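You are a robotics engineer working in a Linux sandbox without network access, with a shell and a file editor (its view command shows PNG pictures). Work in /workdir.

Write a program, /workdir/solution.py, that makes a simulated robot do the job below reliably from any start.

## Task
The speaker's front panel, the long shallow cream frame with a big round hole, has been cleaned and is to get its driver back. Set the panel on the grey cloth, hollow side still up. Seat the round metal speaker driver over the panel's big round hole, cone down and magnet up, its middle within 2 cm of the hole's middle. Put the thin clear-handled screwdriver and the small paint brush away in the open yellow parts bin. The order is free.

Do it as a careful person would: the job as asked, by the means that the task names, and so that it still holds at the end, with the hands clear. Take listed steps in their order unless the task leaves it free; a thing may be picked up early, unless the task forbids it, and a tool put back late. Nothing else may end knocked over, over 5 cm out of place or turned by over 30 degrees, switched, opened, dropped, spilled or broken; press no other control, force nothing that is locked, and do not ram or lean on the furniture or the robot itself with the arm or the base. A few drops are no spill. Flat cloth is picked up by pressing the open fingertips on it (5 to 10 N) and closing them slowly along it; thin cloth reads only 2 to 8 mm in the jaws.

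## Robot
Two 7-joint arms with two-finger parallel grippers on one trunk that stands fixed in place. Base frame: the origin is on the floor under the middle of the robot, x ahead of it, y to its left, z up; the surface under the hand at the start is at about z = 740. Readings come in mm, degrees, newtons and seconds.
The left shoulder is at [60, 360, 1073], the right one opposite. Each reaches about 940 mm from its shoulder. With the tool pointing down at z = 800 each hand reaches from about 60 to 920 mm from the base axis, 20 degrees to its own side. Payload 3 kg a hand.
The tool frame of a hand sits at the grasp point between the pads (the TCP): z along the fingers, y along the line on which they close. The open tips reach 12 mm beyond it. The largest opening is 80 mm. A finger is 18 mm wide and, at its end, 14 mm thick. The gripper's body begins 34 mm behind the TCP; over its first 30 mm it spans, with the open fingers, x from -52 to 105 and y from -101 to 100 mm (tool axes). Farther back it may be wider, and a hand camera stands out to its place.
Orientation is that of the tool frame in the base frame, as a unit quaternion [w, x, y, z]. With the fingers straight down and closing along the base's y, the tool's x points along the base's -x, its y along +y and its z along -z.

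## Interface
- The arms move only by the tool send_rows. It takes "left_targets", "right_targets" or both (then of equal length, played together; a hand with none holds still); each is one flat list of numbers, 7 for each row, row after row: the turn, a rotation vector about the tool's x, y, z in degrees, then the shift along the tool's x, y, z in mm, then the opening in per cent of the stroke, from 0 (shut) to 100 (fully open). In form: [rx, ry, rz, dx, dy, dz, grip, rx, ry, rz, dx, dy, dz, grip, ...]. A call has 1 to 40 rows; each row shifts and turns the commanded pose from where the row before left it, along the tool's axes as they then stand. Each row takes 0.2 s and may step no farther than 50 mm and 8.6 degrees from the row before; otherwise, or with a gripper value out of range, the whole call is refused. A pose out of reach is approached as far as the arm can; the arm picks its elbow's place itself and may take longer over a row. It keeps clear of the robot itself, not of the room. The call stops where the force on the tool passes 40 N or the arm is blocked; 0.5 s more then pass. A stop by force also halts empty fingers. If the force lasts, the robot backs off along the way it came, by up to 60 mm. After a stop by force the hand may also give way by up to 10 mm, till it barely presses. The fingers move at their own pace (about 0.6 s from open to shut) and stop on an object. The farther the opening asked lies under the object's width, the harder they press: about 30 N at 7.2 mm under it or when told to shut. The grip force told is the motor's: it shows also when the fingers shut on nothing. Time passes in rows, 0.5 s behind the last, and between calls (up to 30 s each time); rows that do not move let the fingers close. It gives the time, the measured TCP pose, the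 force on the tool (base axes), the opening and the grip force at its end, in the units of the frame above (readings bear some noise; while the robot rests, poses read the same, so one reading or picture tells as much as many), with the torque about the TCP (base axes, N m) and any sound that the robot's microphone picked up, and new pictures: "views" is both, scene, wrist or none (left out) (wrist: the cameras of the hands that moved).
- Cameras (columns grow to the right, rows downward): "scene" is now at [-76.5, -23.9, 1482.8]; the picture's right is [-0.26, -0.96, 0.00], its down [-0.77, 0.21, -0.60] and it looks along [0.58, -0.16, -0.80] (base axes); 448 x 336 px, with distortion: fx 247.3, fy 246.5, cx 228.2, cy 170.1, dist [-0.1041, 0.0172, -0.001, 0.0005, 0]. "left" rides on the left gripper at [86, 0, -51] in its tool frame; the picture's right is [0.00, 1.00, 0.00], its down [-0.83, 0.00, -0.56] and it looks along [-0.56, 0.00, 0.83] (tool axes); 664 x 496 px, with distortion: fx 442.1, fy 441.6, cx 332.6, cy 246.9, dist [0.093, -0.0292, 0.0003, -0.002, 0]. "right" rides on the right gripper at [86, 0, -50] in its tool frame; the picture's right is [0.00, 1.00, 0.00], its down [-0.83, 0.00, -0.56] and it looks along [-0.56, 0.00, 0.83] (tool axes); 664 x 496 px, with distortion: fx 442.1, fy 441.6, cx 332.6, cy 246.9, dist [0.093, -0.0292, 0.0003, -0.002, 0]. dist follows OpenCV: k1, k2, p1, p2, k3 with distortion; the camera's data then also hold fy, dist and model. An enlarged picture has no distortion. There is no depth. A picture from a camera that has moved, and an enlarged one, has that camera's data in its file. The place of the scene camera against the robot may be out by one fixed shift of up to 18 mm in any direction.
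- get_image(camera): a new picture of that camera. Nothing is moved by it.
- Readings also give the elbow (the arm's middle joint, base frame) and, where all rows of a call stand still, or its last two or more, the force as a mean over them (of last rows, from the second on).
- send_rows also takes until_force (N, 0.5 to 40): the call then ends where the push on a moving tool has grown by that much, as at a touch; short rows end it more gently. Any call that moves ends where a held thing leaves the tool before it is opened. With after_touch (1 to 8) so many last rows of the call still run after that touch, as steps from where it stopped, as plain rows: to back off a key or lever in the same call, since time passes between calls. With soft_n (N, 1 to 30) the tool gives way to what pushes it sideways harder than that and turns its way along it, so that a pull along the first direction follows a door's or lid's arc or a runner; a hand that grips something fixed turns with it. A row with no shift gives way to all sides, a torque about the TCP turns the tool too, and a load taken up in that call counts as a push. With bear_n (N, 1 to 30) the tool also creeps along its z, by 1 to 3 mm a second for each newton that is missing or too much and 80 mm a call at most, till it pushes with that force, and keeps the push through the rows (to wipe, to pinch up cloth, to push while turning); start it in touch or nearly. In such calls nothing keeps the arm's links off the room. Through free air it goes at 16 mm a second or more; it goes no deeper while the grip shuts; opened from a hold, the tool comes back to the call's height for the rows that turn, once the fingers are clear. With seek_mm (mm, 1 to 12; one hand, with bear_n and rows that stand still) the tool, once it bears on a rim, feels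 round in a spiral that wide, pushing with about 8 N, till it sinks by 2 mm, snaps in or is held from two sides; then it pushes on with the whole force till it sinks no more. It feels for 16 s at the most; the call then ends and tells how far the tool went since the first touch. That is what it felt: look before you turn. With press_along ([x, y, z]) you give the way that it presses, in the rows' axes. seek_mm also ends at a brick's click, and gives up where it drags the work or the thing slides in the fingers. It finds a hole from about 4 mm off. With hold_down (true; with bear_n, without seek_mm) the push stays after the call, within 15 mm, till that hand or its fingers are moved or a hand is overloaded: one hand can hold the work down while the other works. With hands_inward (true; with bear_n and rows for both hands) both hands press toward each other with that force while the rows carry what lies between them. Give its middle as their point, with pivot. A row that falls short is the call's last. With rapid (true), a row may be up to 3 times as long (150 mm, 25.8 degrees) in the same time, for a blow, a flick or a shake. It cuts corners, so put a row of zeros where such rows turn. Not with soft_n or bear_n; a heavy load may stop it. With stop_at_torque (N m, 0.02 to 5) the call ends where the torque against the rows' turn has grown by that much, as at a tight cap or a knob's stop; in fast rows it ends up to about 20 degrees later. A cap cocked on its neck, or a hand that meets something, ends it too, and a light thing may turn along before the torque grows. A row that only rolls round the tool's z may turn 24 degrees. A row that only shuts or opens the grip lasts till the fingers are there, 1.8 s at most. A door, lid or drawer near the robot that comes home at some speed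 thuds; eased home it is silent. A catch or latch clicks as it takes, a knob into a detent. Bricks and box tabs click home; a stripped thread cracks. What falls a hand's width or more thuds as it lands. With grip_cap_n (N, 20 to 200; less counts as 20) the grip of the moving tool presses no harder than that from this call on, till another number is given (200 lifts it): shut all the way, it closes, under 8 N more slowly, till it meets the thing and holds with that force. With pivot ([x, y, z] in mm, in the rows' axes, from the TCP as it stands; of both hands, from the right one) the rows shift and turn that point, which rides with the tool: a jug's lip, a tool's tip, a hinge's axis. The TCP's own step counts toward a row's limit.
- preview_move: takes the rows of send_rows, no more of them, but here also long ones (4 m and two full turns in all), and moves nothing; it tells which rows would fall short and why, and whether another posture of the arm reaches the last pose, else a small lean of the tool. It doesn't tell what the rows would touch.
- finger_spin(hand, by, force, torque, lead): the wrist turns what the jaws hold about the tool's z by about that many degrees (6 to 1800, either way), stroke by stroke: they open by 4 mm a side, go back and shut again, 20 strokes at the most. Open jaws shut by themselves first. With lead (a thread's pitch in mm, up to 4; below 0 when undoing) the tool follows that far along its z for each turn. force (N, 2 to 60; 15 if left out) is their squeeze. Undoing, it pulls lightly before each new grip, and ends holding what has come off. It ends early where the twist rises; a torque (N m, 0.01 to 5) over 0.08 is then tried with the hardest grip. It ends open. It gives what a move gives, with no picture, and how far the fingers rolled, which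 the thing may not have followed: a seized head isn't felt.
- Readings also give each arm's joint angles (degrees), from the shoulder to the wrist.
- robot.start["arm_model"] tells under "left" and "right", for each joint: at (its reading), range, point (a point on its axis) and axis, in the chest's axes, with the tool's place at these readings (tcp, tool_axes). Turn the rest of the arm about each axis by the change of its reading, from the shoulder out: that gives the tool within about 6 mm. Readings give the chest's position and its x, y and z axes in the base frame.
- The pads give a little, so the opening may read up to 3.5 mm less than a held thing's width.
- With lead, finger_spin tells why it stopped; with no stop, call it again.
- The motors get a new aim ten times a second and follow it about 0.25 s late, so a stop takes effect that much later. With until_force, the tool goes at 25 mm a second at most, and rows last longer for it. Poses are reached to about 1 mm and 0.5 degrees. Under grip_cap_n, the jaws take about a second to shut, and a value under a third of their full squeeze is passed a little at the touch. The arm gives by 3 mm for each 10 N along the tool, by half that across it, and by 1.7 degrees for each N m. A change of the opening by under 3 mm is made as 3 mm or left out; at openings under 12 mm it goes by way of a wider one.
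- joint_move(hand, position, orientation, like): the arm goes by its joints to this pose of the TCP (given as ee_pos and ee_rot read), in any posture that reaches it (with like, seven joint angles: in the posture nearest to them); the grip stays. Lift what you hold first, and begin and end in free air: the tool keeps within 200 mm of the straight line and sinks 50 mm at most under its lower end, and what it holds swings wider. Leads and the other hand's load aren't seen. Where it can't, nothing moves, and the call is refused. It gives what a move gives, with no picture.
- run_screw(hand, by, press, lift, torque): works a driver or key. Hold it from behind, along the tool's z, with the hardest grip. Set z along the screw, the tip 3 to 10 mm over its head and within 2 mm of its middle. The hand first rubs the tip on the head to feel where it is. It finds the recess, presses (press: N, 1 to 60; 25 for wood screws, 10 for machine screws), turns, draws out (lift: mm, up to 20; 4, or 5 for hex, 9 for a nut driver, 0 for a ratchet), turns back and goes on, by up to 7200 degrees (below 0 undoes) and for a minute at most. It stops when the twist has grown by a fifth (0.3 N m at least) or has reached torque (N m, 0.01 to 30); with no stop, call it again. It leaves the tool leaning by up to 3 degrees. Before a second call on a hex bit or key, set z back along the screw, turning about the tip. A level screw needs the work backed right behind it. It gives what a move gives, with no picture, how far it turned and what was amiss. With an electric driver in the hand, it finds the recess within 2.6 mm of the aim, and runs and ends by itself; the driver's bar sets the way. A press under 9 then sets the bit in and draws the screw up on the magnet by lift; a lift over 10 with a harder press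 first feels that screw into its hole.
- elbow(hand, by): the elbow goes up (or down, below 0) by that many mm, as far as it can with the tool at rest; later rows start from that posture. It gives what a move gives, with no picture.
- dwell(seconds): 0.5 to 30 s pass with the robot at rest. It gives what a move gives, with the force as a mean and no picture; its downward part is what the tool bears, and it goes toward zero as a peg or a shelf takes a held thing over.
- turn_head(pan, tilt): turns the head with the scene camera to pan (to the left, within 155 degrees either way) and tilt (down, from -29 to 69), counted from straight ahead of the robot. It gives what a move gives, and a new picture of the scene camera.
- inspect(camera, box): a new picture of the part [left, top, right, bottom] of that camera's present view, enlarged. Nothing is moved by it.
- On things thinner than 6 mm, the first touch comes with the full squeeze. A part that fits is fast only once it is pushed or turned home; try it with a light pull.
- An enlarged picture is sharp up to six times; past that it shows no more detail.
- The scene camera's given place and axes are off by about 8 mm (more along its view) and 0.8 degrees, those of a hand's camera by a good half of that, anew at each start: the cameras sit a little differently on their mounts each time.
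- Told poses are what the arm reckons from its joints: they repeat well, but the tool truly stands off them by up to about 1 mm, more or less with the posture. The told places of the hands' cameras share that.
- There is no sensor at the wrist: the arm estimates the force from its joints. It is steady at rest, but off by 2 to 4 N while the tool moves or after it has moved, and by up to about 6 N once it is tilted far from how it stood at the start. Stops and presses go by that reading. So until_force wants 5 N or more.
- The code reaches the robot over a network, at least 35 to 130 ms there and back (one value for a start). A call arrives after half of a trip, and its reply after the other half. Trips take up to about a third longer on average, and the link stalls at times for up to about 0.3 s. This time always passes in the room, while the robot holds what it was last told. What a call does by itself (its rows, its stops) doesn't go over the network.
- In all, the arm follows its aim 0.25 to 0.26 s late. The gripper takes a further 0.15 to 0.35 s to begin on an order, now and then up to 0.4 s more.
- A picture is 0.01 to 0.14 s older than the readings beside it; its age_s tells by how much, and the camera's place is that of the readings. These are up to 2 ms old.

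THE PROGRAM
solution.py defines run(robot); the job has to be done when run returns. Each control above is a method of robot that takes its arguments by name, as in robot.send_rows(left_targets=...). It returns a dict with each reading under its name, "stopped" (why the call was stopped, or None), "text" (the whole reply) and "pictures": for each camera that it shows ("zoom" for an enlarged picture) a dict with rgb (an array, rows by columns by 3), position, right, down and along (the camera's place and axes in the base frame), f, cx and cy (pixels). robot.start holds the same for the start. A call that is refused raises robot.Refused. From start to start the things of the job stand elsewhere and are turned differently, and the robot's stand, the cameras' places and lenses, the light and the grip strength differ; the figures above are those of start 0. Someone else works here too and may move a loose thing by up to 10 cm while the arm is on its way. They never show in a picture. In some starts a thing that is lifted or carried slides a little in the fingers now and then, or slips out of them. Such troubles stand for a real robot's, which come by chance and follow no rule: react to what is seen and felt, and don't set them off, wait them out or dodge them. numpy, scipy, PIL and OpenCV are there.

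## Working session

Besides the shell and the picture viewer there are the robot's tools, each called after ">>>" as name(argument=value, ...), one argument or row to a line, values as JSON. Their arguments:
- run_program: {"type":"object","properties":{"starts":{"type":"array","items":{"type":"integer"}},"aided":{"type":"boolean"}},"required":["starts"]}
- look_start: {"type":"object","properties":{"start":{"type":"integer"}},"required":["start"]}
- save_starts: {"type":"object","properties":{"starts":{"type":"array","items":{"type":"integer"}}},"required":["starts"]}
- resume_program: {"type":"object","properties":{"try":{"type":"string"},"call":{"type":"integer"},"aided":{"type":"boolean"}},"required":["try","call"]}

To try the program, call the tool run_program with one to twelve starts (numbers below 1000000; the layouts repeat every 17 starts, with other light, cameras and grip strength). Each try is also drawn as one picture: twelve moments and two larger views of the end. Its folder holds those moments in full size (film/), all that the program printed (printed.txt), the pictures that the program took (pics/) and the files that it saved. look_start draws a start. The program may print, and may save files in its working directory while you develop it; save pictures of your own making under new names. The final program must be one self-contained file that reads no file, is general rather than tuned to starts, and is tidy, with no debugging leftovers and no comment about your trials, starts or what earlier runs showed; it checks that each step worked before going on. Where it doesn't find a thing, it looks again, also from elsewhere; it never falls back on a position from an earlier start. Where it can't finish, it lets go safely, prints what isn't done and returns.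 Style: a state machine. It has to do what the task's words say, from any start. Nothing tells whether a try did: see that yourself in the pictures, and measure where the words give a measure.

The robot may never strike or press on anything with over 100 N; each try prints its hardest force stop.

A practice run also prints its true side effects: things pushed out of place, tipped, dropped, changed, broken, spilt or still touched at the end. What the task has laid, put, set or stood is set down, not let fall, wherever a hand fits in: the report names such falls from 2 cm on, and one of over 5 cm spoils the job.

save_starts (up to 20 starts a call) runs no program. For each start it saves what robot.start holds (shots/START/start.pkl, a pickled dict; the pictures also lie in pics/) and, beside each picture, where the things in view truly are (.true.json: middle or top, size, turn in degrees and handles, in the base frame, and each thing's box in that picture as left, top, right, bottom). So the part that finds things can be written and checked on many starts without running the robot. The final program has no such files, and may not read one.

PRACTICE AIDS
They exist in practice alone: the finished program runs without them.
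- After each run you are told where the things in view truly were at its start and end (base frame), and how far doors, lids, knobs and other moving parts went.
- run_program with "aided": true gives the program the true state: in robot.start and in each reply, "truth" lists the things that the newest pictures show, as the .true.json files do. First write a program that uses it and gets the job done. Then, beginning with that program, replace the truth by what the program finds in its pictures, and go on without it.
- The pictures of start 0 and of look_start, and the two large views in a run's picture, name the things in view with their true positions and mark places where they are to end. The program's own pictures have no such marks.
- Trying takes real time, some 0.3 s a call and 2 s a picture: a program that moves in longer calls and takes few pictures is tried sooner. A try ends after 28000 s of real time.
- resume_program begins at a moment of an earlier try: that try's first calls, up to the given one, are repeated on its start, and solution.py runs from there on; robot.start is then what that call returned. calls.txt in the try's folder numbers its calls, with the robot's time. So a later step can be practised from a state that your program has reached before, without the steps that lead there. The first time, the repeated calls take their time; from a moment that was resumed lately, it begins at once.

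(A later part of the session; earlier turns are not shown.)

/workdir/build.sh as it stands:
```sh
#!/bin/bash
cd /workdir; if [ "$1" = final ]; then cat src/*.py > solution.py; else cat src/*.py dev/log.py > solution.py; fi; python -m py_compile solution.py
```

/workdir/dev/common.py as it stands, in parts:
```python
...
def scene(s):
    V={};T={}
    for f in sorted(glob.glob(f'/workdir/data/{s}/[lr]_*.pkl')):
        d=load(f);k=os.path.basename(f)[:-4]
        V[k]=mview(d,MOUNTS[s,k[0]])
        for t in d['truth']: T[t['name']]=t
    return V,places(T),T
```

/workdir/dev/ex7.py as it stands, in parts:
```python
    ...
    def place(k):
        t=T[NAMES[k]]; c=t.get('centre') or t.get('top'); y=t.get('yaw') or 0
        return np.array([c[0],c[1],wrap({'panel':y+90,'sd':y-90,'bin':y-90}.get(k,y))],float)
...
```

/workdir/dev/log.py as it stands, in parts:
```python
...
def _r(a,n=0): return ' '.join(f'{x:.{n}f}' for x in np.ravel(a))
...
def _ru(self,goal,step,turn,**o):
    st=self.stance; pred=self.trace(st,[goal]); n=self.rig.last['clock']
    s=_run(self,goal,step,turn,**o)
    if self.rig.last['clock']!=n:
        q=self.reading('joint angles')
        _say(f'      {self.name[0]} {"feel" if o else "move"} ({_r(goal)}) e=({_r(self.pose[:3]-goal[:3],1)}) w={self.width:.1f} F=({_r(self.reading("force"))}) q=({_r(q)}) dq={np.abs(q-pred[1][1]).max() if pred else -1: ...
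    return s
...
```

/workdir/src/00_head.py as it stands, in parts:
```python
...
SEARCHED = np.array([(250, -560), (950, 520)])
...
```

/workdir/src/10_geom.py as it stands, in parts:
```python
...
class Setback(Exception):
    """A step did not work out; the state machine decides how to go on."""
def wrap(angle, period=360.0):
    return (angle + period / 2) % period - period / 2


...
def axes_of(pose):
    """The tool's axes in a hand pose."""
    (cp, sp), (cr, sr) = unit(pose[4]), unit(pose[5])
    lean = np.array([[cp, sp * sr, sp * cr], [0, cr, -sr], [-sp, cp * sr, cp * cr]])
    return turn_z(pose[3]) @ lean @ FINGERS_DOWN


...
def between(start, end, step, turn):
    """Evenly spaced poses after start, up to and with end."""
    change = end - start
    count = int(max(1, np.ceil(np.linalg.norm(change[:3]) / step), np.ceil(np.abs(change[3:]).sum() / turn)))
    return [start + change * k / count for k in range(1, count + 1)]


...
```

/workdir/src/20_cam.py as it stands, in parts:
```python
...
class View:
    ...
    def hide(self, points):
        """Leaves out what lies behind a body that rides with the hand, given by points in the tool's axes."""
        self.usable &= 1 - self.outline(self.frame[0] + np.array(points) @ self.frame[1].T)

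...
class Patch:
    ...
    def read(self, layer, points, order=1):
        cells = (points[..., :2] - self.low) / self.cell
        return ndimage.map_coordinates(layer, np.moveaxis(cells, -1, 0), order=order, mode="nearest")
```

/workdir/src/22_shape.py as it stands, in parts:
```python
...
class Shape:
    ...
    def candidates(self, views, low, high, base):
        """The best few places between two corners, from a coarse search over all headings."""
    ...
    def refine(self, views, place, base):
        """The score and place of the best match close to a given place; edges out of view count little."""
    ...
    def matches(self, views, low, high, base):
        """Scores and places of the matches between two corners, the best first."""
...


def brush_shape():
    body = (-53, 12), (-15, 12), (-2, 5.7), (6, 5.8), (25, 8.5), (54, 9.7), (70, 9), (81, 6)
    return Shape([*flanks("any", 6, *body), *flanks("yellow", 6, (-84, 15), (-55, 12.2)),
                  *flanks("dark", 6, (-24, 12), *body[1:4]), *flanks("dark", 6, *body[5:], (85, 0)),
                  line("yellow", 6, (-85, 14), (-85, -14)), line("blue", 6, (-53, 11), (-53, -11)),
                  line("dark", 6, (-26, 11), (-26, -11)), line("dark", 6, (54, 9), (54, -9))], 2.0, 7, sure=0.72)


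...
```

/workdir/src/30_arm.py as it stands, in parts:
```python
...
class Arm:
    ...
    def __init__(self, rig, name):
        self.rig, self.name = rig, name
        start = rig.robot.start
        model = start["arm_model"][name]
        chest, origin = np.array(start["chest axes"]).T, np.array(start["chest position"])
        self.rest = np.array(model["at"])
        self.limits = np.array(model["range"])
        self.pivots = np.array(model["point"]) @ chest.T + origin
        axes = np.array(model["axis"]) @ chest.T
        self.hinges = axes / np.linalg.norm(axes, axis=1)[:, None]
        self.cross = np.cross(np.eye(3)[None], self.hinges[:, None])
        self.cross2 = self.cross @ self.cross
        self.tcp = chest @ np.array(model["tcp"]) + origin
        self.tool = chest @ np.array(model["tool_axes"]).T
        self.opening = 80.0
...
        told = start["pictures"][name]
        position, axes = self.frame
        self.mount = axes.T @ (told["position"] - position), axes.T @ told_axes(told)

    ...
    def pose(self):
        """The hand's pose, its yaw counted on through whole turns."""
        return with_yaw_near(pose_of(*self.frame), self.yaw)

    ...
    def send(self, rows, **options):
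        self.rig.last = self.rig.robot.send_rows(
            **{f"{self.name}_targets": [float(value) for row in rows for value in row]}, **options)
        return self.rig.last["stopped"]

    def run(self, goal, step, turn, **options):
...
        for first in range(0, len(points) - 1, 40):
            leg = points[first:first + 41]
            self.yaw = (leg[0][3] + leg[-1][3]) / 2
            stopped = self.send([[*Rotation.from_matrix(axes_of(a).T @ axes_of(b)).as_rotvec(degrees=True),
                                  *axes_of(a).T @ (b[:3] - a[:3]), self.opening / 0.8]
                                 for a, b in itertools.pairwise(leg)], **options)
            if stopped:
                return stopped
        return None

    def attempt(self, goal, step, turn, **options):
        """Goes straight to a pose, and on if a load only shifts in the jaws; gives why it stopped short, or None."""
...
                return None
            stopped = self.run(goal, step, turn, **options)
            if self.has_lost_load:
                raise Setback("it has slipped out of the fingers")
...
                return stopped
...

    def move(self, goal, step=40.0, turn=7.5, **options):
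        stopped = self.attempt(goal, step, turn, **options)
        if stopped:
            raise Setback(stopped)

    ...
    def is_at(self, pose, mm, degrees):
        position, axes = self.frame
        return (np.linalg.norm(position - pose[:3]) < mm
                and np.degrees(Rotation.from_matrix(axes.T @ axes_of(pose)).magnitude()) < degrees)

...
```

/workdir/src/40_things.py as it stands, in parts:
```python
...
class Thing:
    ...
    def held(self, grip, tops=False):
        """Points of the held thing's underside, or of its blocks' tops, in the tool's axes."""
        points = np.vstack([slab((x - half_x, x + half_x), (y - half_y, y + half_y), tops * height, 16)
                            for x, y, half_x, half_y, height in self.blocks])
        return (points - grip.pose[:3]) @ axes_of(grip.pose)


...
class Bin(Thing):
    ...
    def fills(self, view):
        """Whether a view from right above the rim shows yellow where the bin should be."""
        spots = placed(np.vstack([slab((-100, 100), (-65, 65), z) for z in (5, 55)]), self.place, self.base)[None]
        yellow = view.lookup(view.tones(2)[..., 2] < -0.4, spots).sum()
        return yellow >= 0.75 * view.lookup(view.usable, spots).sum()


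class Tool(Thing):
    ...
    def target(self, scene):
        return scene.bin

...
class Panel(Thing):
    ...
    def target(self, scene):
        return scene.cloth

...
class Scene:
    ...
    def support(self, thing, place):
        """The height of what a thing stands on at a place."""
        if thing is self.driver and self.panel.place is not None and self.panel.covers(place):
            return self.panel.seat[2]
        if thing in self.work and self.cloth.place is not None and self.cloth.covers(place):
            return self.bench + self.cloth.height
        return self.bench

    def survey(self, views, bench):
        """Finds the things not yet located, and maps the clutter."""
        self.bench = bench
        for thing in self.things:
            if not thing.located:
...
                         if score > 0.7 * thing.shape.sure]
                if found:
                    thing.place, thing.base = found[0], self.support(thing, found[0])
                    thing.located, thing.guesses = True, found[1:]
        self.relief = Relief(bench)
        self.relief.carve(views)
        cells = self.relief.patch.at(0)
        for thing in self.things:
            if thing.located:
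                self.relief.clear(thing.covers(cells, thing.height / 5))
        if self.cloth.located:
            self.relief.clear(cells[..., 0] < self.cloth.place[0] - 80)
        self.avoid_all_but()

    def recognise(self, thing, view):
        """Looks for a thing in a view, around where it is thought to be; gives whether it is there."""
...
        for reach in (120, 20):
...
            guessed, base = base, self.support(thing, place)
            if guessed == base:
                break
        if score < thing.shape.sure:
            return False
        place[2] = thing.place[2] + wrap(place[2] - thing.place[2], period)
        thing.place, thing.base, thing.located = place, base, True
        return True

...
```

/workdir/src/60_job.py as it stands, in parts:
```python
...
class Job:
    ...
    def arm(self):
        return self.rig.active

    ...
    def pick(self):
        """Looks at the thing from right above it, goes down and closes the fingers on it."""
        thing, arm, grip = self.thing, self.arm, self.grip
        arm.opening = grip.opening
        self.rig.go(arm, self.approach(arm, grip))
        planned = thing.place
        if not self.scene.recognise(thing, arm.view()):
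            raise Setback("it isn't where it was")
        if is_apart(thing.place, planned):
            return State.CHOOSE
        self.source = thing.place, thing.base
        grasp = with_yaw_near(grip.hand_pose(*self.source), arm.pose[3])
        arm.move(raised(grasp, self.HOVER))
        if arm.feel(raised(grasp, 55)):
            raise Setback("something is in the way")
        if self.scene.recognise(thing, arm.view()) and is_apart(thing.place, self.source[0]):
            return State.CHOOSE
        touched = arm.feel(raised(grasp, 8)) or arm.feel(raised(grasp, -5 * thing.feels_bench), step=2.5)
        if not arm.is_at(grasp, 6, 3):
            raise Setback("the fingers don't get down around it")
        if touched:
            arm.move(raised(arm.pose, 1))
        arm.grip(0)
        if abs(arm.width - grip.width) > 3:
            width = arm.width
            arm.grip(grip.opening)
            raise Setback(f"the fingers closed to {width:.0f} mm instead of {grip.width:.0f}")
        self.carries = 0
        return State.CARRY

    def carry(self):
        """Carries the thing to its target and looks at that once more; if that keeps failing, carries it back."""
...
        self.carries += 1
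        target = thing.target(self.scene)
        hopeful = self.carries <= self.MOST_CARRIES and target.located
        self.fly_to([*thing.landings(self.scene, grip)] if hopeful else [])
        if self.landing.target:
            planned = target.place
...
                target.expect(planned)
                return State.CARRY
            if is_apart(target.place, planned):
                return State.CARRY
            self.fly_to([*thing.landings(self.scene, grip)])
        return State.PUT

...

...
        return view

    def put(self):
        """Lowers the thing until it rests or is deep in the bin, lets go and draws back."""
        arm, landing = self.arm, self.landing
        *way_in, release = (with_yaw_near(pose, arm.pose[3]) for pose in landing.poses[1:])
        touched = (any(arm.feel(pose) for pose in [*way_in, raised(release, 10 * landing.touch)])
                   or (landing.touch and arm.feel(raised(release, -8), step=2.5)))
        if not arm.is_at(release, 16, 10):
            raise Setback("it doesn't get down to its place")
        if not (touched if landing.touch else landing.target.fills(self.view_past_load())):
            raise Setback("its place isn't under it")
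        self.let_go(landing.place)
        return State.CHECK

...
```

View /workdir/runs/011_start3/film.png

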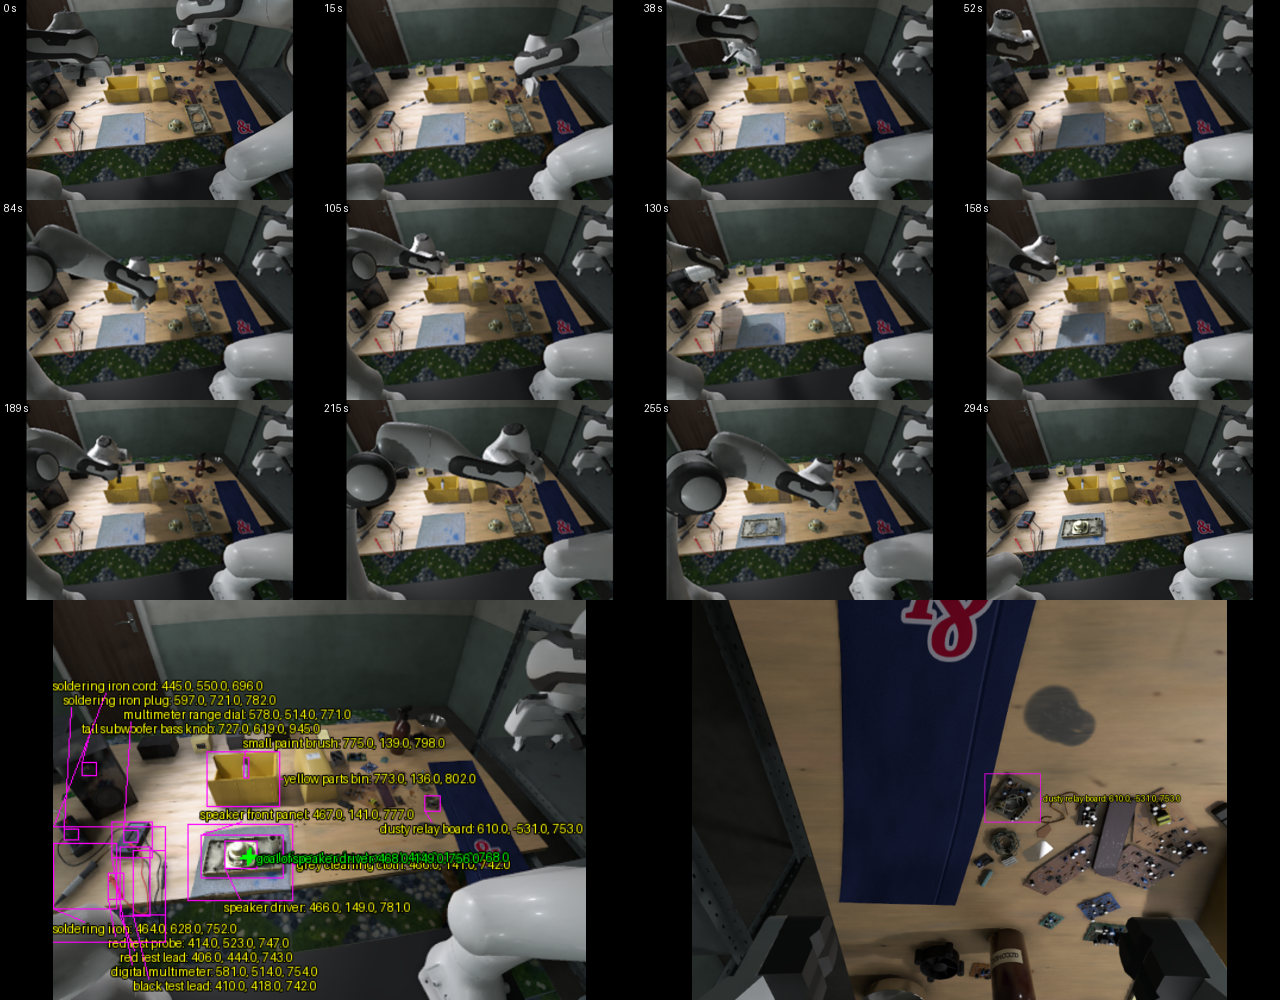

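```bash
cd /workdir && python - <<'E'
p='/workdir/src/30_arm.py'; s=open(p).read()
s=s.replace("        self.yaw, self.aim = 0.0, None\n","        self.yaw = 0.0\n")
old=s[s.index('    def run('):s.index('    def move(')]
new='''    def run(self, goal, step, turn, **options):
        points = [self.pose, *between(self.pose, goal, step, turn)]
        for first in range(0, len(points) - 1, 40):
            leg = points[first:first + 41]
            self.yaw = (leg[0][3] + leg[-1][3]) / 2
            stopped = self.send([[*Rotation.from_matrix(axes_of(a).T @ axes_of(b)).as_rotvec(degrees=True),
                                  *axes_of(a).T @ (b[:3] - a[:3]), self.opening / 0.8]
                                 for a, b in itertools.pairwise(leg)], **options)
            if stopped:
                return stopped
        return None

    def attempt(self, goal, step, turn, **options):
        """Goes straight to a pose, and on if a load only shifts in the jaws; gives why it stopped short, or None."""
        for tolerance in (0.8, 2, 2, 4):
            if self.is_at(goal, tolerance, tolerance / 2) and abs(goal[3] - self.pose[3]) < 180:
                return None
            stopped = self.run(goal, step, turn, **options)
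            if self.has_lost_load:
                raise Setback("it has slipped out of the fingers")
            if stopped and "held thing" not in stopped:
                return stopped
        return None if self.is_at(goal, 4, 2) else "the arm fell short"

'''
s=s.replace(old,new); open(p,'w').write(s)

p='/workdir/src/40_things.py'; s=open(p).read()
s=s.replace('''            score, place = thing.shape.matches([view], place[:2] - reach, place[:2] + reach, base)[0]
''','''            score, place = max(thing.shape.matches([view], place[:2] - reach, place[:2] + reach, base),
                               key=lambda match: match[0] - abs(wrap(match[1][2] - thing.place[2], period)) / 1800)
''')
s=s.replace("        place, base = thing.place, self.support(thing, thing.place)\n","        place, base, period = thing.place, self.support(thing, thing.place), thing.shape.period\n")
s=s.replace("wrap(place[2] - thing.place[2], thing.shape.period)","wrap(place[2] - thing.place[2], period)")
s=s.replace('''                found = [place for score, place in thing.shape.matches(views, *SEARCHED, bench)
                         if score > 0.7 * thing.shape.sure]''','''                found = [place for score, place in thing.shape.matches(views, *SEARCHED, bench)[:3]
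                         if score > 0.7 * thing.shape.sure]''')
open(p,'w').write(s)

p='/workdir/src/22_shape.py'; s=open(p).read()
old=s[s.index('        def fit(place):'):s.index('def brush_shape')]
new='''        return sorted((self.refine(views, place + [0, 0, flip], base) for place in self.candidates(views, low, high, base)
                       for flip in range(0, self.period, 180)), key=lambda match: -match[0])


'''
s=s.replace(old,new); open(p,'w').write(s)

p='/workdir/src/60_job.py'; s=open(p).read()
s=s.replace('''            view = arm.view()
            view.hide(np.vstack([thing.held(grip), thing.held(grip, tops=True)]) * 1.05)
            planned = target.place
            if not self.scene.recognise(target, view):''','''            planned = target.place
            if not self.scene.recognise(target, self.view_past_load()):''')
s=s.replace("        thing, arm, grip = self.thing, self.arm, self.grip\n        self.carries += 1","        thing, grip = self.thing, self.grip\n        self.carries += 1")
s=s.replace('''    def put(self):''','''    def view_past_load(self):
        view = self.arm.view()
        view.hide(1.05 * np.vstack([self.thing.held(self.grip, tops) for tops in (False, True)]))
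        return view

    def put(self):''')
s=s.replace("landing.target.fills(arm.view())","landing.target.fills(self.view_past_load())")
open(p,'w').write(s)
p='/workdir/dev/log.py'; s=open(p).read()
s=s.replace('''z={self.pose[2]:.1f} w={self.width:.1f} F=''','''e=({_r(self.pose[:3]-goal[:3],1)}) w={self.width:.1f} F=''')
open(p,'w').write(s)
E
cat > dev/sum.py <<'E'
"""Short account of tries: python sum.py runs/0xx_*"""
import sys,re,numpy as np
for d in sys.argv[1:]:
    L=open(d+'/log.txt').read().splitlines(); out=[]; low={}; w0=None; th=''; dq=0
    for i,l in enumerate(L):
        if l.startswith('=='):
            st=l.split()[1]; th=l.split()[2][:3]
            if st in('LOCATE',) or (st=='SURVEY' and i): out.append(st.lower())
        elif l.startswith('   plan'): p=l.split(); out.append(f'| {th} {p[1][0]} {p[2]},{p[3]}/{p[5]},{p[6]},{p[7]}')
        elif l.startswith('   !!'): out.append(f'[{st}: {l[14:60]}]')
        elif ' see ' in l:
            p=l.split(); k=p[2][:3]
            if p[3]=='False': out.append(f'<{p[0]} no {k} {p[4]}>')
            else: low[k]=min(low.get(k,9),float(p[4]))
        elif ' fills ' in l:
            p=l.split(); f=int(p[2])/max(1,int(p[3]))
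            if f<.93: out.append(f'fills{f:.2f}')
        elif l.startswith('   filled'): out.append('F'+l.split()[1]+('' if 'True' in l else '?'))
        elif ' grip 0 ' in l: w0=float(l.split()[4]); out.append(f'w{w0}')
        elif ' grip ' in l: w0=None
        elif ' w=' in l:
            w=float(re.search(r' w=([-\d.]+)',l).group(1)); dq=max(dq,float(re.search(r'dq=([-\d.]+)',l).group(1)) if 'STOP' not in l else 0)
            if w0 and abs(w-w0)>.7: out.append(f'~{w}'); w0=w
            if 'STOP' in l and st=='PUT':
                e=re.search(r'e=\(([^)]*)\)',l).group(1).split(); out.append(f'touch{e[2]}')
    print(d.split('/')[-1],' '.join(out),'  min',' '.join(f'{k}{v:.2f}' for k,v in low.items()),f'dq{dq:.0f}',[l for l in L if l.startswith('==')][-1].split()[-1])
E
./build.sh
```

```text
(no output)
```

>>> run_program(
  starts=[0,1,2,4,5,6],
)

```text
start 0: the program ran to its end; ended at 306 s after 163 calls; force stops 0; side effects: none; picture: runs/012_start0/film.png
truly, at the start (base frame, mm): speaker front panel middle [475.0, -340.0, 773.0], turned -90.0 degrees; grey cleaning cloth middle [466.0, 141.0, 742.0], its own corners [[347.0, 288.0, 743.0], [338.0, 8.0, 741.0], [579.0, -3.0, 743.0], [587.0, 277.0, 743.0]], 100% lying open; speaker driver middle [477.0, -192.0, 764.0], turned -84.0 degrees; front panel driver seat top [483.0, -340.0, 752.0], turned -90.0 degrees; clear tester screwdriver middle [492.0, -53.0, 745.0], turned 140.0 degrees; yellow parts bin middle [806.0, 108.0, 802.0], turned 44.0 degrees; small paint brush middle [861.0, 350.0, 745.0], turned 96.0 degrees; yellow charger board middle [630.0, -316.0, 751.0], turned -153.0 degrees; memory stick cap middle [630.0, -226.0, 746.0], turned -41.0 degrees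; tan tone board middle [676.0, -295.0, 748.0], turned -137.0 degrees; maroon cover plate middle [685.0, -370.0, 746.0], turned -180.0 degrees; black memory stick middle [644.0, -210.0, 746.0], turned -41.0 degrees; small volume board middle [637.0, -415.0, 748.0], turned -177.0 degrees; copper wire loop middle [627.0, -457.0, 742.0], turned -90.0 degrees; brown amplifier board middle [754.0, -313.0, 746.0], turned -122.0 degrees; yellow speaker cabinet middle [794.0, -118.0, 797.0], turned -84.0 degrees
truly, at the end (base frame, mm): speaker front panel middle [465.0, 141.0, 777.0], turned -2.0 degrees; grey cleaning cloth middle [466.0, 141.0, 742.0], its own corners [[347.0, 288.0, 743.0], [338.0, 8.0, 741.0], [579.0, -3.0, 743.0], [587.0, 277.0, 743.0]], 100% lying open; speaker driver middle [464.0, 147.0, 781.0], turned -92.0 degrees; front panel driver seat top [465.0, 149.0, 756.0], turned -2.0 degrees; yellow parts bin middle [806.0, 108.0, 802.0], turned 44.0 degrees; small paint brush middle [810.0, 107.0, 798.0], turned 43.0 degrees; tall subwoofer bass knob middle [727.0, 619.0, 945.0], turned to 0.0 degrees (shut 0.0, open 270.0); soldering iron middle [464.0, 628.0, 752.0], turned -120.0 degrees; red test probe middle [414.0, 523.0, 747.0], turned -52.0 degrees; multimeter range dial middle [578.0, 514.0, 771.0], turned to 0.0 degrees (shut 0.0, open 338.0); red test lead middle [406.0, 444.0, 743.0]; soldering iron plug middle [597.0, 721.0, 782.0], turned -138.0 degrees; digital multimeter middle [581.0, 514.0, 754.0], turned -99.0 degrees; black test lead middle [410.0, 418.0, 742.0]; soldering iron cord middle [445.0, 550.0, 696.0]; black test probe middle [439.0, 380.0, 747.0], turned -83.0 degrees
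truly, parts that move: tall subwoofer bass knob turns from 0 (shut) to 270 (open) degrees: 0 at the start, 0 to 0 on the way, 0 at the end; multimeter range dial turns from 0 (shut) to 338 (open) degrees: 0 at the start, 0 to 0 on the way, 0 at the end
Pick, driver: the fingers closed to 51 mm instead of 40
Pick, driver: the fingers closed to 50 mm instead of 40
All done.

start 1: the program ran to its end; ended at 506 s after 285 calls; force stops 2, the hardest at 40 N; side effects: none; picture: runs/012_start1/film.png
truly, at the start (base frame, mm): speaker front panel middle [425.0, -340.0, 773.0], turned -90.0 degrees; grey cleaning cloth middle [416.0, 141.0, 742.0], its own corners [[297.0, 288.0, 743.0], [288.0, 8.0, 741.0], [529.0, -3.0, 743.0], [537.0, 278.0, 743.0]], 100% lying open; speaker driver middle [373.0, -182.0, 764.0], turned -90.0 degrees; front panel driver seat top [433.0, -340.0, 752.0], turned -90.0 degrees; clear tester screwdriver middle [442.0, -53.0, 745.0], turned 140.0 degrees; yellow parts bin middle [752.0, 102.0, 802.0], turned 126.0 degrees; small paint brush middle [775.0, 315.0, 745.0], turned -153.0 degrees; memory stick cap middle [580.0, -226.0, 746.0], turned -41.0 degrees; black memory stick middle [595.0, -210.0, 746.0], turned -41.0 degrees; yellow charger board middle [580.0, -315.0, 751.0], turned -153.0 degrees; yellow speaker cabinet middle [744.0, -118.0, 797.0], turned -84.0 degrees; tan tone board middle [626.0, -295.0, 748.0], turned -137.0 degrees; maroon cover plate middle [635.0, -370.0, 746.0], turned -180.0 degrees; driver screw middle [524.0, -58.0, 742.0], turned 103.0 degrees; driver screw middle [541.0, -44.0, 742.0], turned 48.0 degrees; brown amplifier board middle [704.0, -312.0, 746.0], turned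 -122.0 degrees
truly, at the end (base frame, mm): speaker front panel middle [420.0, 138.0, 784.0], turned -5.0 degrees; grey cleaning cloth middle [416.0, 141.0, 742.0], its own corners [[297.0, 289.0, 743.0], [288.0, 8.0, 741.0], [529.0, -2.0, 743.0], [538.0, 277.0, 743.0]], 100% lying open; speaker driver middle [425.0, 151.0, 788.0], turned -96.0 degrees; front panel driver seat top [419.0, 146.0, 763.0], turned -5.0 degrees; yellow parts bin middle [752.0, 102.0, 803.0], turned 126.0 degrees; small paint brush middle [755.0, 103.0, 796.0], turned 126.0 degrees; tall subwoofer bass knob middle [677.0, 619.0, 945.0], turned to 0.0 degrees (shut 0.0, open 270.0); soldering iron middle [414.0, 628.0, 752.0], turned -120.0 degrees; multimeter range dial middle [528.0, 514.0, 771.0], turned to 0.0 degrees (shut 0.0, open 338.0); red test probe middle [364.0, 523.0, 747.0], turned -52.0 degrees; soldering iron plug middle [547.0, 721.0, 782.0], turned -138.0 degrees; digital multimeter middle [530.0, 514.0, 754.0], turned -99.0 degrees; red test lead middle [355.0, 444.0, 743.0]; dusty relay board middle [560.0, -531.0, 753.0], turned -30.0 degrees; black test lead middle [360.0, 418.0, 742.0]; black power strip middle [572.0, 735.0, 755.0], turned -138.0 degrees
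truly, parts that move: tall subwoofer bass knob turns from 0 (shut) to 270 (open) degrees: 0 at the start, 0 to 0 on the way, 0 at the end; multimeter range dial turns from 0 (shut) to 338 (open) degrees: 0 at the start, 0 to 0 on the way, 0 at the end
Locate, screwdriver: the arm fell short
Locate, screwdriver: the left arm has no way there
Survey, screwdriver: the left arm has no way there
Survey, screwdriver: the left arm has no way there
Carry, brush: it has slipped out of the fingers
Carry, brush: it has slipped out of the fingers
Pick, brush: the fingers don't get down around it
Carry, brush: it has slipped out of the fingers
Pick, driver: the fingers closed to 50 mm instead of 40
Pick, driver: the fingers closed to 50 mm instead of 40
Not done: the screwdriver in or on the bin; the driver in or on the panel

start 2: the program ran to its end; ended at 400 s after 220 calls; force stops 0; side effects: panel tipped; picture: runs/012_start2/film.png
truly, at the start (base frame, mm): speaker front panel middle [375.0, -440.0, 773.0], turned -90.0 degrees; grey cleaning cloth middle [366.0, 41.0, 742.0], its own corners [[247.0, 188.0, 743.0], [238.0, -92.0, 741.0], [479.0, -103.0, 743.0], [487.0, 178.0, 743.0]], 100% lying open; speaker driver middle [353.0, -288.0, 764.0], turned 19.0 degrees; front panel driver seat top [383.0, -440.0, 752.0], turned -90.0 degrees; clear tester screwdriver middle [392.0, -153.0, 745.0], turned 140.0 degrees; yellow parts bin middle [647.0, 35.0, 802.0], turned -173.0 degrees; small paint brush middle [415.0, 231.0, 745.0], turned -3.0 degrees; yellow charger board middle [530.0, -415.0, 751.0], turned -153.0 degrees; small volume board middle [537.0, -515.0, 748.0], turned -177.0 degrees; maroon cover plate middle [585.0,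 -470.0, 746.0], turned -180.0 degrees; copper wire loop middle [527.0, -557.0, 742.0], turned -90.0 degrees; dusty relay board middle [510.0, -631.0, 753.0], turned -30.0 degrees; tan tone board middle [576.0, -395.0, 748.0], turned -137.0 degrees; brown board chip middle [572.0, -576.0, 741.0], turned -30.0 degrees; memory stick cap middle [530.0, -326.0, 746.0], turned -41.0 degrees; clear insulator plate middle [616.0, -581.0, 741.0], turned -43.0 degrees
truly, at the end (base frame, mm): speaker front panel middle [408.0, 59.0, 756.0], turned 178.0 degrees; grey cleaning cloth middle [392.0, 31.0, 742.0], its own corners [[251.0, 158.0, 744.0], [288.0, -120.0, 742.0], [527.0, -93.0, 743.0], [490.0, 185.0, 743.0]], 100% lying open; speaker driver middle [370.0, -174.0, 764.0], turned 49.0 degrees; front panel driver seat top [408.0, 71.0, 774.0], turned 178.0 degrees; clear tester screwdriver middle [645.0, 56.0, 749.0], turned 97.0 degrees; yellow parts bin middle [647.0, 35.0, 802.0], turned -173.0 degrees; small paint brush middle [648.0, 39.0, 798.0], turned 7.0 degrees; tall subwoofer bass knob middle [627.0, 519.0, 945.0], turned to 0.0 degrees (shut 0.0, open 270.0); soldering iron plug middle [497.0, 621.0, 782.0], turned -138.0 degrees; soldering iron middle [364.0, 528.0, 752.0], turned -120.0 degrees; black power strip middle [522.0, 635.0, 755.0], turned -138.0 degrees; dusty relay board middle [510.0, -631.0, 753.0], turned -30.0 degrees; soldering iron rest middle [365.0, 715.0, 759.0], turned -90.0 degrees; clear display window middle [781.0, 616.0, 991.0], turned -50.0 degrees; black lead plug middle [419.0, 394.0, 774.0], turned -99.0 degrees; multimeter range dial middle [478.0, 414.0, 771.0], turned to 0.0 degrees (shut 0.0, open 338.0)
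truly, parts that move: tall subwoofer bass knob turns from 0 (shut) to 270 (open) degrees: 0 at the start, 0 to 0 on the way, 0 at the end; multimeter range dial turns from 0 (shut) to 338 (open) degrees: 0 at the start, 0 to 0 on the way, 0 at the end; power strip switch turns from -12 (shut) to 12 (open) degrees: -12 at the start, -12 to -12 on the way, -12 at the end
Carry, panel: something is in the way
Not done: the panel in or on the cloth; the driver in or on the panel

start 4: the program ran to its end; ended at 283 s after 141 calls; force stops 0; side effects: none; picture: runs/012_start4/film.png
truly, at the start (base frame, mm): speaker front panel middle [475.0, -440.0, 773.0], turned -90.0 degrees; grey cleaning cloth middle [466.0, 41.0, 742.0], its own corners [[347.0, 188.0, 743.0], [338.0, -92.0, 741.0], [579.0, -103.0, 743.0], [587.0, 178.0, 743.0]], 100% lying open; speaker driver middle [408.0, -291.0, 764.0], turned -38.0 degrees; front panel driver seat top [483.0, -440.0, 752.0], turned -90.0 degrees; clear tester screwdriver middle [492.0, -153.0, 745.0], turned 140.0 degrees; yellow parts bin middle [807.0, -8.0, 802.0], turned -178.0 degrees; small paint brush middle [846.0, 286.0, 745.0], turned 74.0 degrees; memory stick cap middle [630.0, -326.0, 746.0], turned -41.0 degrees; yellow charger board middle [630.0, -415.0, 751.0], turned -153.0 degrees; black memory stick middle [645.0, -310.0, 746.0], turned -41.0 degrees; black test probe middle [439.0, 280.0, 747.0], turned -83.0 degrees; tall subwoofer bass knob middle [727.0, 519.0, 945.0], turned to 0.0 degrees (shut 0.0, open 270.0); driver screw middle [591.0, -129.0, 742.0], turned 173.0 degrees; driver screw middle [571.0, -126.0, 742.0], turned -77.0 degrees; driver screw middle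 [574.0, -158.0, 742.0], turned 103.0 degrees; multimeter range dial middle [578.0, 414.0, 771.0], turned to 0.0 degrees (shut 0.0, open 338.0)
truly, at the end (base frame, mm): speaker front panel middle [466.0, 40.0, 777.0], turned -2.0 degrees; grey cleaning cloth middle [466.0, 41.0, 742.0], its own corners [[347.0, 188.0, 743.0], [338.0, -92.0, 741.0], [579.0, -103.0, 743.0], [587.0, 178.0, 743.0]], 100% lying open; speaker driver middle [468.0, 47.0, 781.0], turned -3.0 degrees; front panel driver seat top [467.0, 48.0, 756.0], turned -2.0 degrees; yellow parts bin middle [807.0, -8.0, 802.0], turned -178.0 degrees; small paint brush middle [809.0, -3.0, 798.0], turned 2.0 degrees; tall subwoofer bass knob middle [727.0, 519.0, 945.0], turned to 0.0 degrees (shut 0.0, open 270.0); soldering iron middle [464.0, 528.0, 752.0], turned -120.0 degrees; soldering iron plug middle [597.0, 621.0, 782.0], turned -138.0 degrees; soldering iron rest middle [465.0, 715.0, 759.0], turned -90.0 degrees; red test probe middle [414.0, 423.0, 747.0], turned -52.0 degrees; dusty relay board middle [610.0, -631.0, 753.0], turned -30.0 degrees; black power strip middle [622.0, 635.0, 755.0], turned -138.0 degrees; multimeter range dial middle [578.0, 414.0, 771.0], turned to 0.0 degrees (shut 0.0, open 338.0)
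truly, parts that move: tall subwoofer bass knob turns from 0 (shut) to 270 (open) degrees: 0 at the start, 0 to 0 on the way, 0 at the end; multimeter range dial turns from 0 (shut) to 338 (open) degrees: 0 at the start, 0 to 0 on the way, 0 at the end
All done.

start 5: the program ran to its end; ended at 277 s after 144 calls; force stops 1, the hardest at 40 N; side effects: none; picture: runs/012_start5/film.png
truly, at the start (base frame, mm): speaker front panel middle [425.0, -440.0, 773.0], turned -90.0 degrees; grey cleaning cloth middle [416.0, 41.0, 742.0], its own corners [[297.0, 188.0, 743.0], [288.0, -92.0, 741.0], [529.0, -103.0, 743.0], [537.0, 178.0, 743.0]], 100% lying open; speaker driver middle [444.0, -296.0, 764.0], turned -42.0 degrees; front panel driver seat top [433.0, -440.0, 752.0], turned -90.0 degrees; clear tester screwdriver middle [442.0, -153.0, 745.0], turned 140.0 degrees; yellow parts bin middle [698.0, 6.0, 802.0], turned -68.0 degrees; small paint brush middle [817.0, 240.0, 745.0], turned 126.0 degrees; memory stick cap middle [580.0, -326.0, 746.0], turned -41.0 degrees; black memory stick middle [595.0, -310.0, 746.0], turned -41.0 degrees; yellow charger board middle [580.0, -415.0, 751.0], turned -153.0 degrees; tan tone board middle [626.0, -395.0, 748.0], turned -137.0 degrees; driver screw middle [524.0, -158.0, 742.0], turned 103.0 degrees; black test probe middle [389.0, 280.0, 747.0], turned -83.0 degrees; driver screw middle [541.0, -144.0, 742.0], turned 48.0 degrees; yellow speaker cabinet middle [744.0, -218.0, 797.0], turned -84.0 degrees; driver screw middle [521.0, -126.0, 742.0], turned -77.0 degrees
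truly, at the end (base frame, mm): speaker front panel middle [415.0, 40.0, 777.0], turned -2.0 degrees; grey cleaning cloth middle [416.0, 41.0, 742.0], its own corners [[297.0, 188.0, 743.0], [288.0, -92.0, 741.0], [529.0, -103.0, 743.0], [537.0, 178.0, 743.0]], 100% lying open; speaker driver middle [416.0, 48.0, 781.0], turned -93.0 degrees; front panel driver seat top [416.0, 47.0, 756.0], turned -2.0 degrees; clear tester screwdriver middle [660.0, -8.0, 749.0], turned 27.0 degrees; yellow parts bin middle [698.0, 6.0, 802.0], turned -68.0 degrees; small paint brush middle [694.0, 6.0, 798.0], turned 113.0 degrees; tall subwoofer bass knob middle [677.0, 519.0, 945.0], turned to 0.0 degrees (shut 0.0, open 270.0); soldering iron plug middle [547.0, 621.0, 782.0], turned -138.0 degrees; soldering iron middle [414.0, 528.0, 752.0], turned -120.0 degrees; soldering iron rest middle [415.0, 715.0, 759.0], turned -90.0 degrees; black power strip middle [572.0, 635.0, 755.0], turned -138.0 degrees; dusty relay board middle [560.0, -631.0, 753.0], turned -30.0 degrees; multimeter range dial middle [528.0, 414.0, 771.0], turned to 0.0 degrees (shut 0.0, open 338.0); red test probe middle [364.0, 423.0, 747.0], turned -52.0 degrees; copper wire loop middle [577.0, -557.0, 742.0], turned -90.0 degrees
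truly, parts that move: tall subwoofer bass knob turns from 0 (shut) to 270 (open) degrees: 0 at the start, 0 to 0 on the way, 0 at the end; multimeter range dial turns from 0 (shut) to 338 (open) degrees: 0 at the start, 0 to 0 on the way, 0 at the end
Pick, driver: the fingers closed to 50 mm instead of 40
All done.

start 6: the program ran to its end; ended at 491 s after 265 calls; force stops 1, the hardest at 40 N; side effects: none; picture: runs/012_start6/film.png
truly, at the start (base frame, mm): speaker front panel middle [337.0, -409.0, 773.0], turned 84.0 degrees; grey cleaning cloth middle [366.0, 91.0, 742.0], its own corners [[247.0, 238.0, 743.0], [238.0, -42.0, 741.0], [479.0, -53.0, 743.0], [487.0, 228.0, 743.0]], 100% lying open; speaker driver middle [359.0, -239.0, 764.0], turned 7.0 degrees; front panel driver seat top [329.0, -408.0, 752.0], turned 84.0 degrees; clear tester screwdriver middle [392.0, -103.0, 745.0], turned 140.0 degrees; yellow parts bin middle [648.0, 146.0, 802.0], turned 97.0 degrees; small paint brush middle [715.0, 357.0, 745.0], turned 114.0 degrees; memory stick cap middle [530.0, -276.0, 746.0], turned -41.0 degrees; yellow charger board middle [530.0, -365.0, 751.0], turned -153.0 degrees; black memory stick middle [545.0, -260.0, 746.0], turned -41.0 degrees; tan tone board middle [576.0, -345.0, 748.0], turned -137.0 degrees; yellow speaker cabinet middle [694.0, -168.0, 797.0], turned -84.0 degrees; maroon cover plate middle [585.0, -420.0, 746.0], turned -180.0 degrees; brown amplifier board middle [654.0, -362.0, 746.0], turned -122.0 degrees; small volume board middle [537.0, -465.0, 748.0], turned -177.0 degrees; driver screw middle [474.0, -108.0, 742.0], turned 103.0 degrees
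truly, at the end (base frame, mm): speaker front panel middle [368.0, 99.0, 777.0], turned 179.0 degrees; grey cleaning cloth middle [362.0, 93.0, 742.0], its own corners [[239.0, 237.0, 743.0], [239.0, -43.0, 741.0], [479.0, -48.0, 743.0], [480.0, 233.0, 743.0]], 100% lying open; speaker driver middle [367.0, 94.0, 781.0], turned 0.0 degrees; front panel driver seat top [368.0, 91.0, 756.0], turned 179.0 degrees; clear tester screwdriver middle [657.0, 143.0, 749.0], turned 1.0 degrees; yellow parts bin middle [648.0, 145.0, 802.0], turned 96.0 degrees; small paint brush middle [653.0, 150.0, 805.0], turned 97.0 degrees; tall subwoofer bass knob middle [627.0, 569.0, 945.0], turned to 0.0 degrees (shut 0.0, open 270.0); soldering iron plug middle [497.0, 671.0, 782.0], turned -138.0 degrees; soldering iron middle [364.0, 578.0, 752.0], turned -120.0 degrees; multimeter range dial middle [478.0, 464.0, 771.0], turned to 0.0 degrees (shut 0.0, open 338.0); dusty relay board middle [510.0, -581.0, 753.0], turned -30.0 degrees; black power strip middle [522.0, 685.0, 755.0], turned -138.0 degrees; digital multimeter middle [480.0, 464.0, 754.0], turned -99.0 degrees; clear display window middle [781.0, 666.0, 991.0], turned -50.0 degrees; red test probe middle [314.0, 473.0, 747.0], turned -52.0 degrees
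truly, parts that move: tall subwoofer bass knob turns from 0 (shut) to 270 (open) degrees: 0 at the start, 0 to 0 on the way, 0 at the end; multimeter range dial turns from 0 (shut) to 338 (open) degrees: 0 at the start, 0 to 0 on the way, 0 at the end
Put, screwdriver: its place isn't under it
Put, screwdriver: its place isn't under it
Put, screwdriver: it has slipped out of the fingers
Put, panel: it doesn't get down to its place
Put, panel: it doesn't get down to its place
Put, panel: it doesn't get down to its place
Put, panel: it doesn't get down to its place
Put, panel: it doesn't get down to its place
Put, panel: it doesn't get down to its place
Pick, driver: something is in the way
Pick, driver: the fingers closed to 51 mm instead of 40
All done.
```

```bash
cd /workdir && ls runs | tail -20 && wc -l src/*.py && cat dev/sum.py
```

```text
008_start8
009_start10
009_start11
009_start12
009_start13
009_start14
009_start15
009_start16
009_start5
009_start9
010_start11
010_start2
010_start3
011_start3
012_start0
012_start1
012_start2
012_start4
012_start5
012_start6
   29 src/00_head.py
   68 src/10_geom.py
   78 src/20_cam.py
  162 src/22_shape.py
   52 src/25_cal.py
   66 src/28_relief.py
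  150 src/30_arm.py
  267 src/40_things.py
  101 src/50_rig.py
  257 src/60_job.py
 1230 total
"""Short account of tries: python sum.py runs/0xx_*"""
import sys,re,numpy as np
for d in sys.argv[1:]:
    L=open(d+'/log.txt').read().splitlines(); out=[]; low={}; w0=None; th=''; dq=0
    for i,l in enumerate(L):
        if l.startswith('=='):
            st=l.split()[1]; th=l.split()[2][:3]
            if st in('LOCATE',) or (st=='SURVEY' and i): out.append(st.lower())
        elif l.startswith('   plan'): p=l.split(); out.append(f'| {th} {p[1][0]} {p[2]},{p[3]}/{p[5]},{p[6]},{p[7]}')
        elif l.startswith('   !!'): out.append(f'[{st}: {l[14:60]}]')
        elif ' see ' in l:
            p=l.split(); k=p[2][:3]
            if p[3]=='False': out.append(f'<{p[0]} no {k} {p[4]}>')
            else: low[k]=min(low.get(k,9),float(p[4]))
        elif ' fills ' in l:
            p=l.split(); f=int(p[2])/max(1,int(p[3]))
            if f<.93: out.append(f'fills{f:.2f}')
        elif l.startswith('   filled'): out.append('F'+l.split()[1]+('' if 'True' in l else '?'))
        elif ' grip 0 ' in l: w0=float(l.split()[4]); out.append(f'w{w0}')
        elif ' grip ' in l: w0=None
        elif ' w=' in l:
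            w=float(re.search(r' w=([-\d.]+)',l).group(1)); dq=max(dq,float(re.search(r'dq=([-\d.]+)',l).group(1)) if 'STOP' not in l else 0)
            if w0 and abs(w-w0)>.7: out.append(f'~{w}'); w0=w
            if 'STOP' in l and st=='PUT':
                e=re.search(r'e=\(([^)]*)\)',l).group(1).split(); out.append(f'touch{e[2]}')
    print(d.split('/')[-1],' '.join(out),'  min',' '.join(f'{k}{v:.2f}' for k,v in low.items()),f'dq{dq:.0f}',[l for l in L if l.startswith('==')][-1].split()[-1])
```

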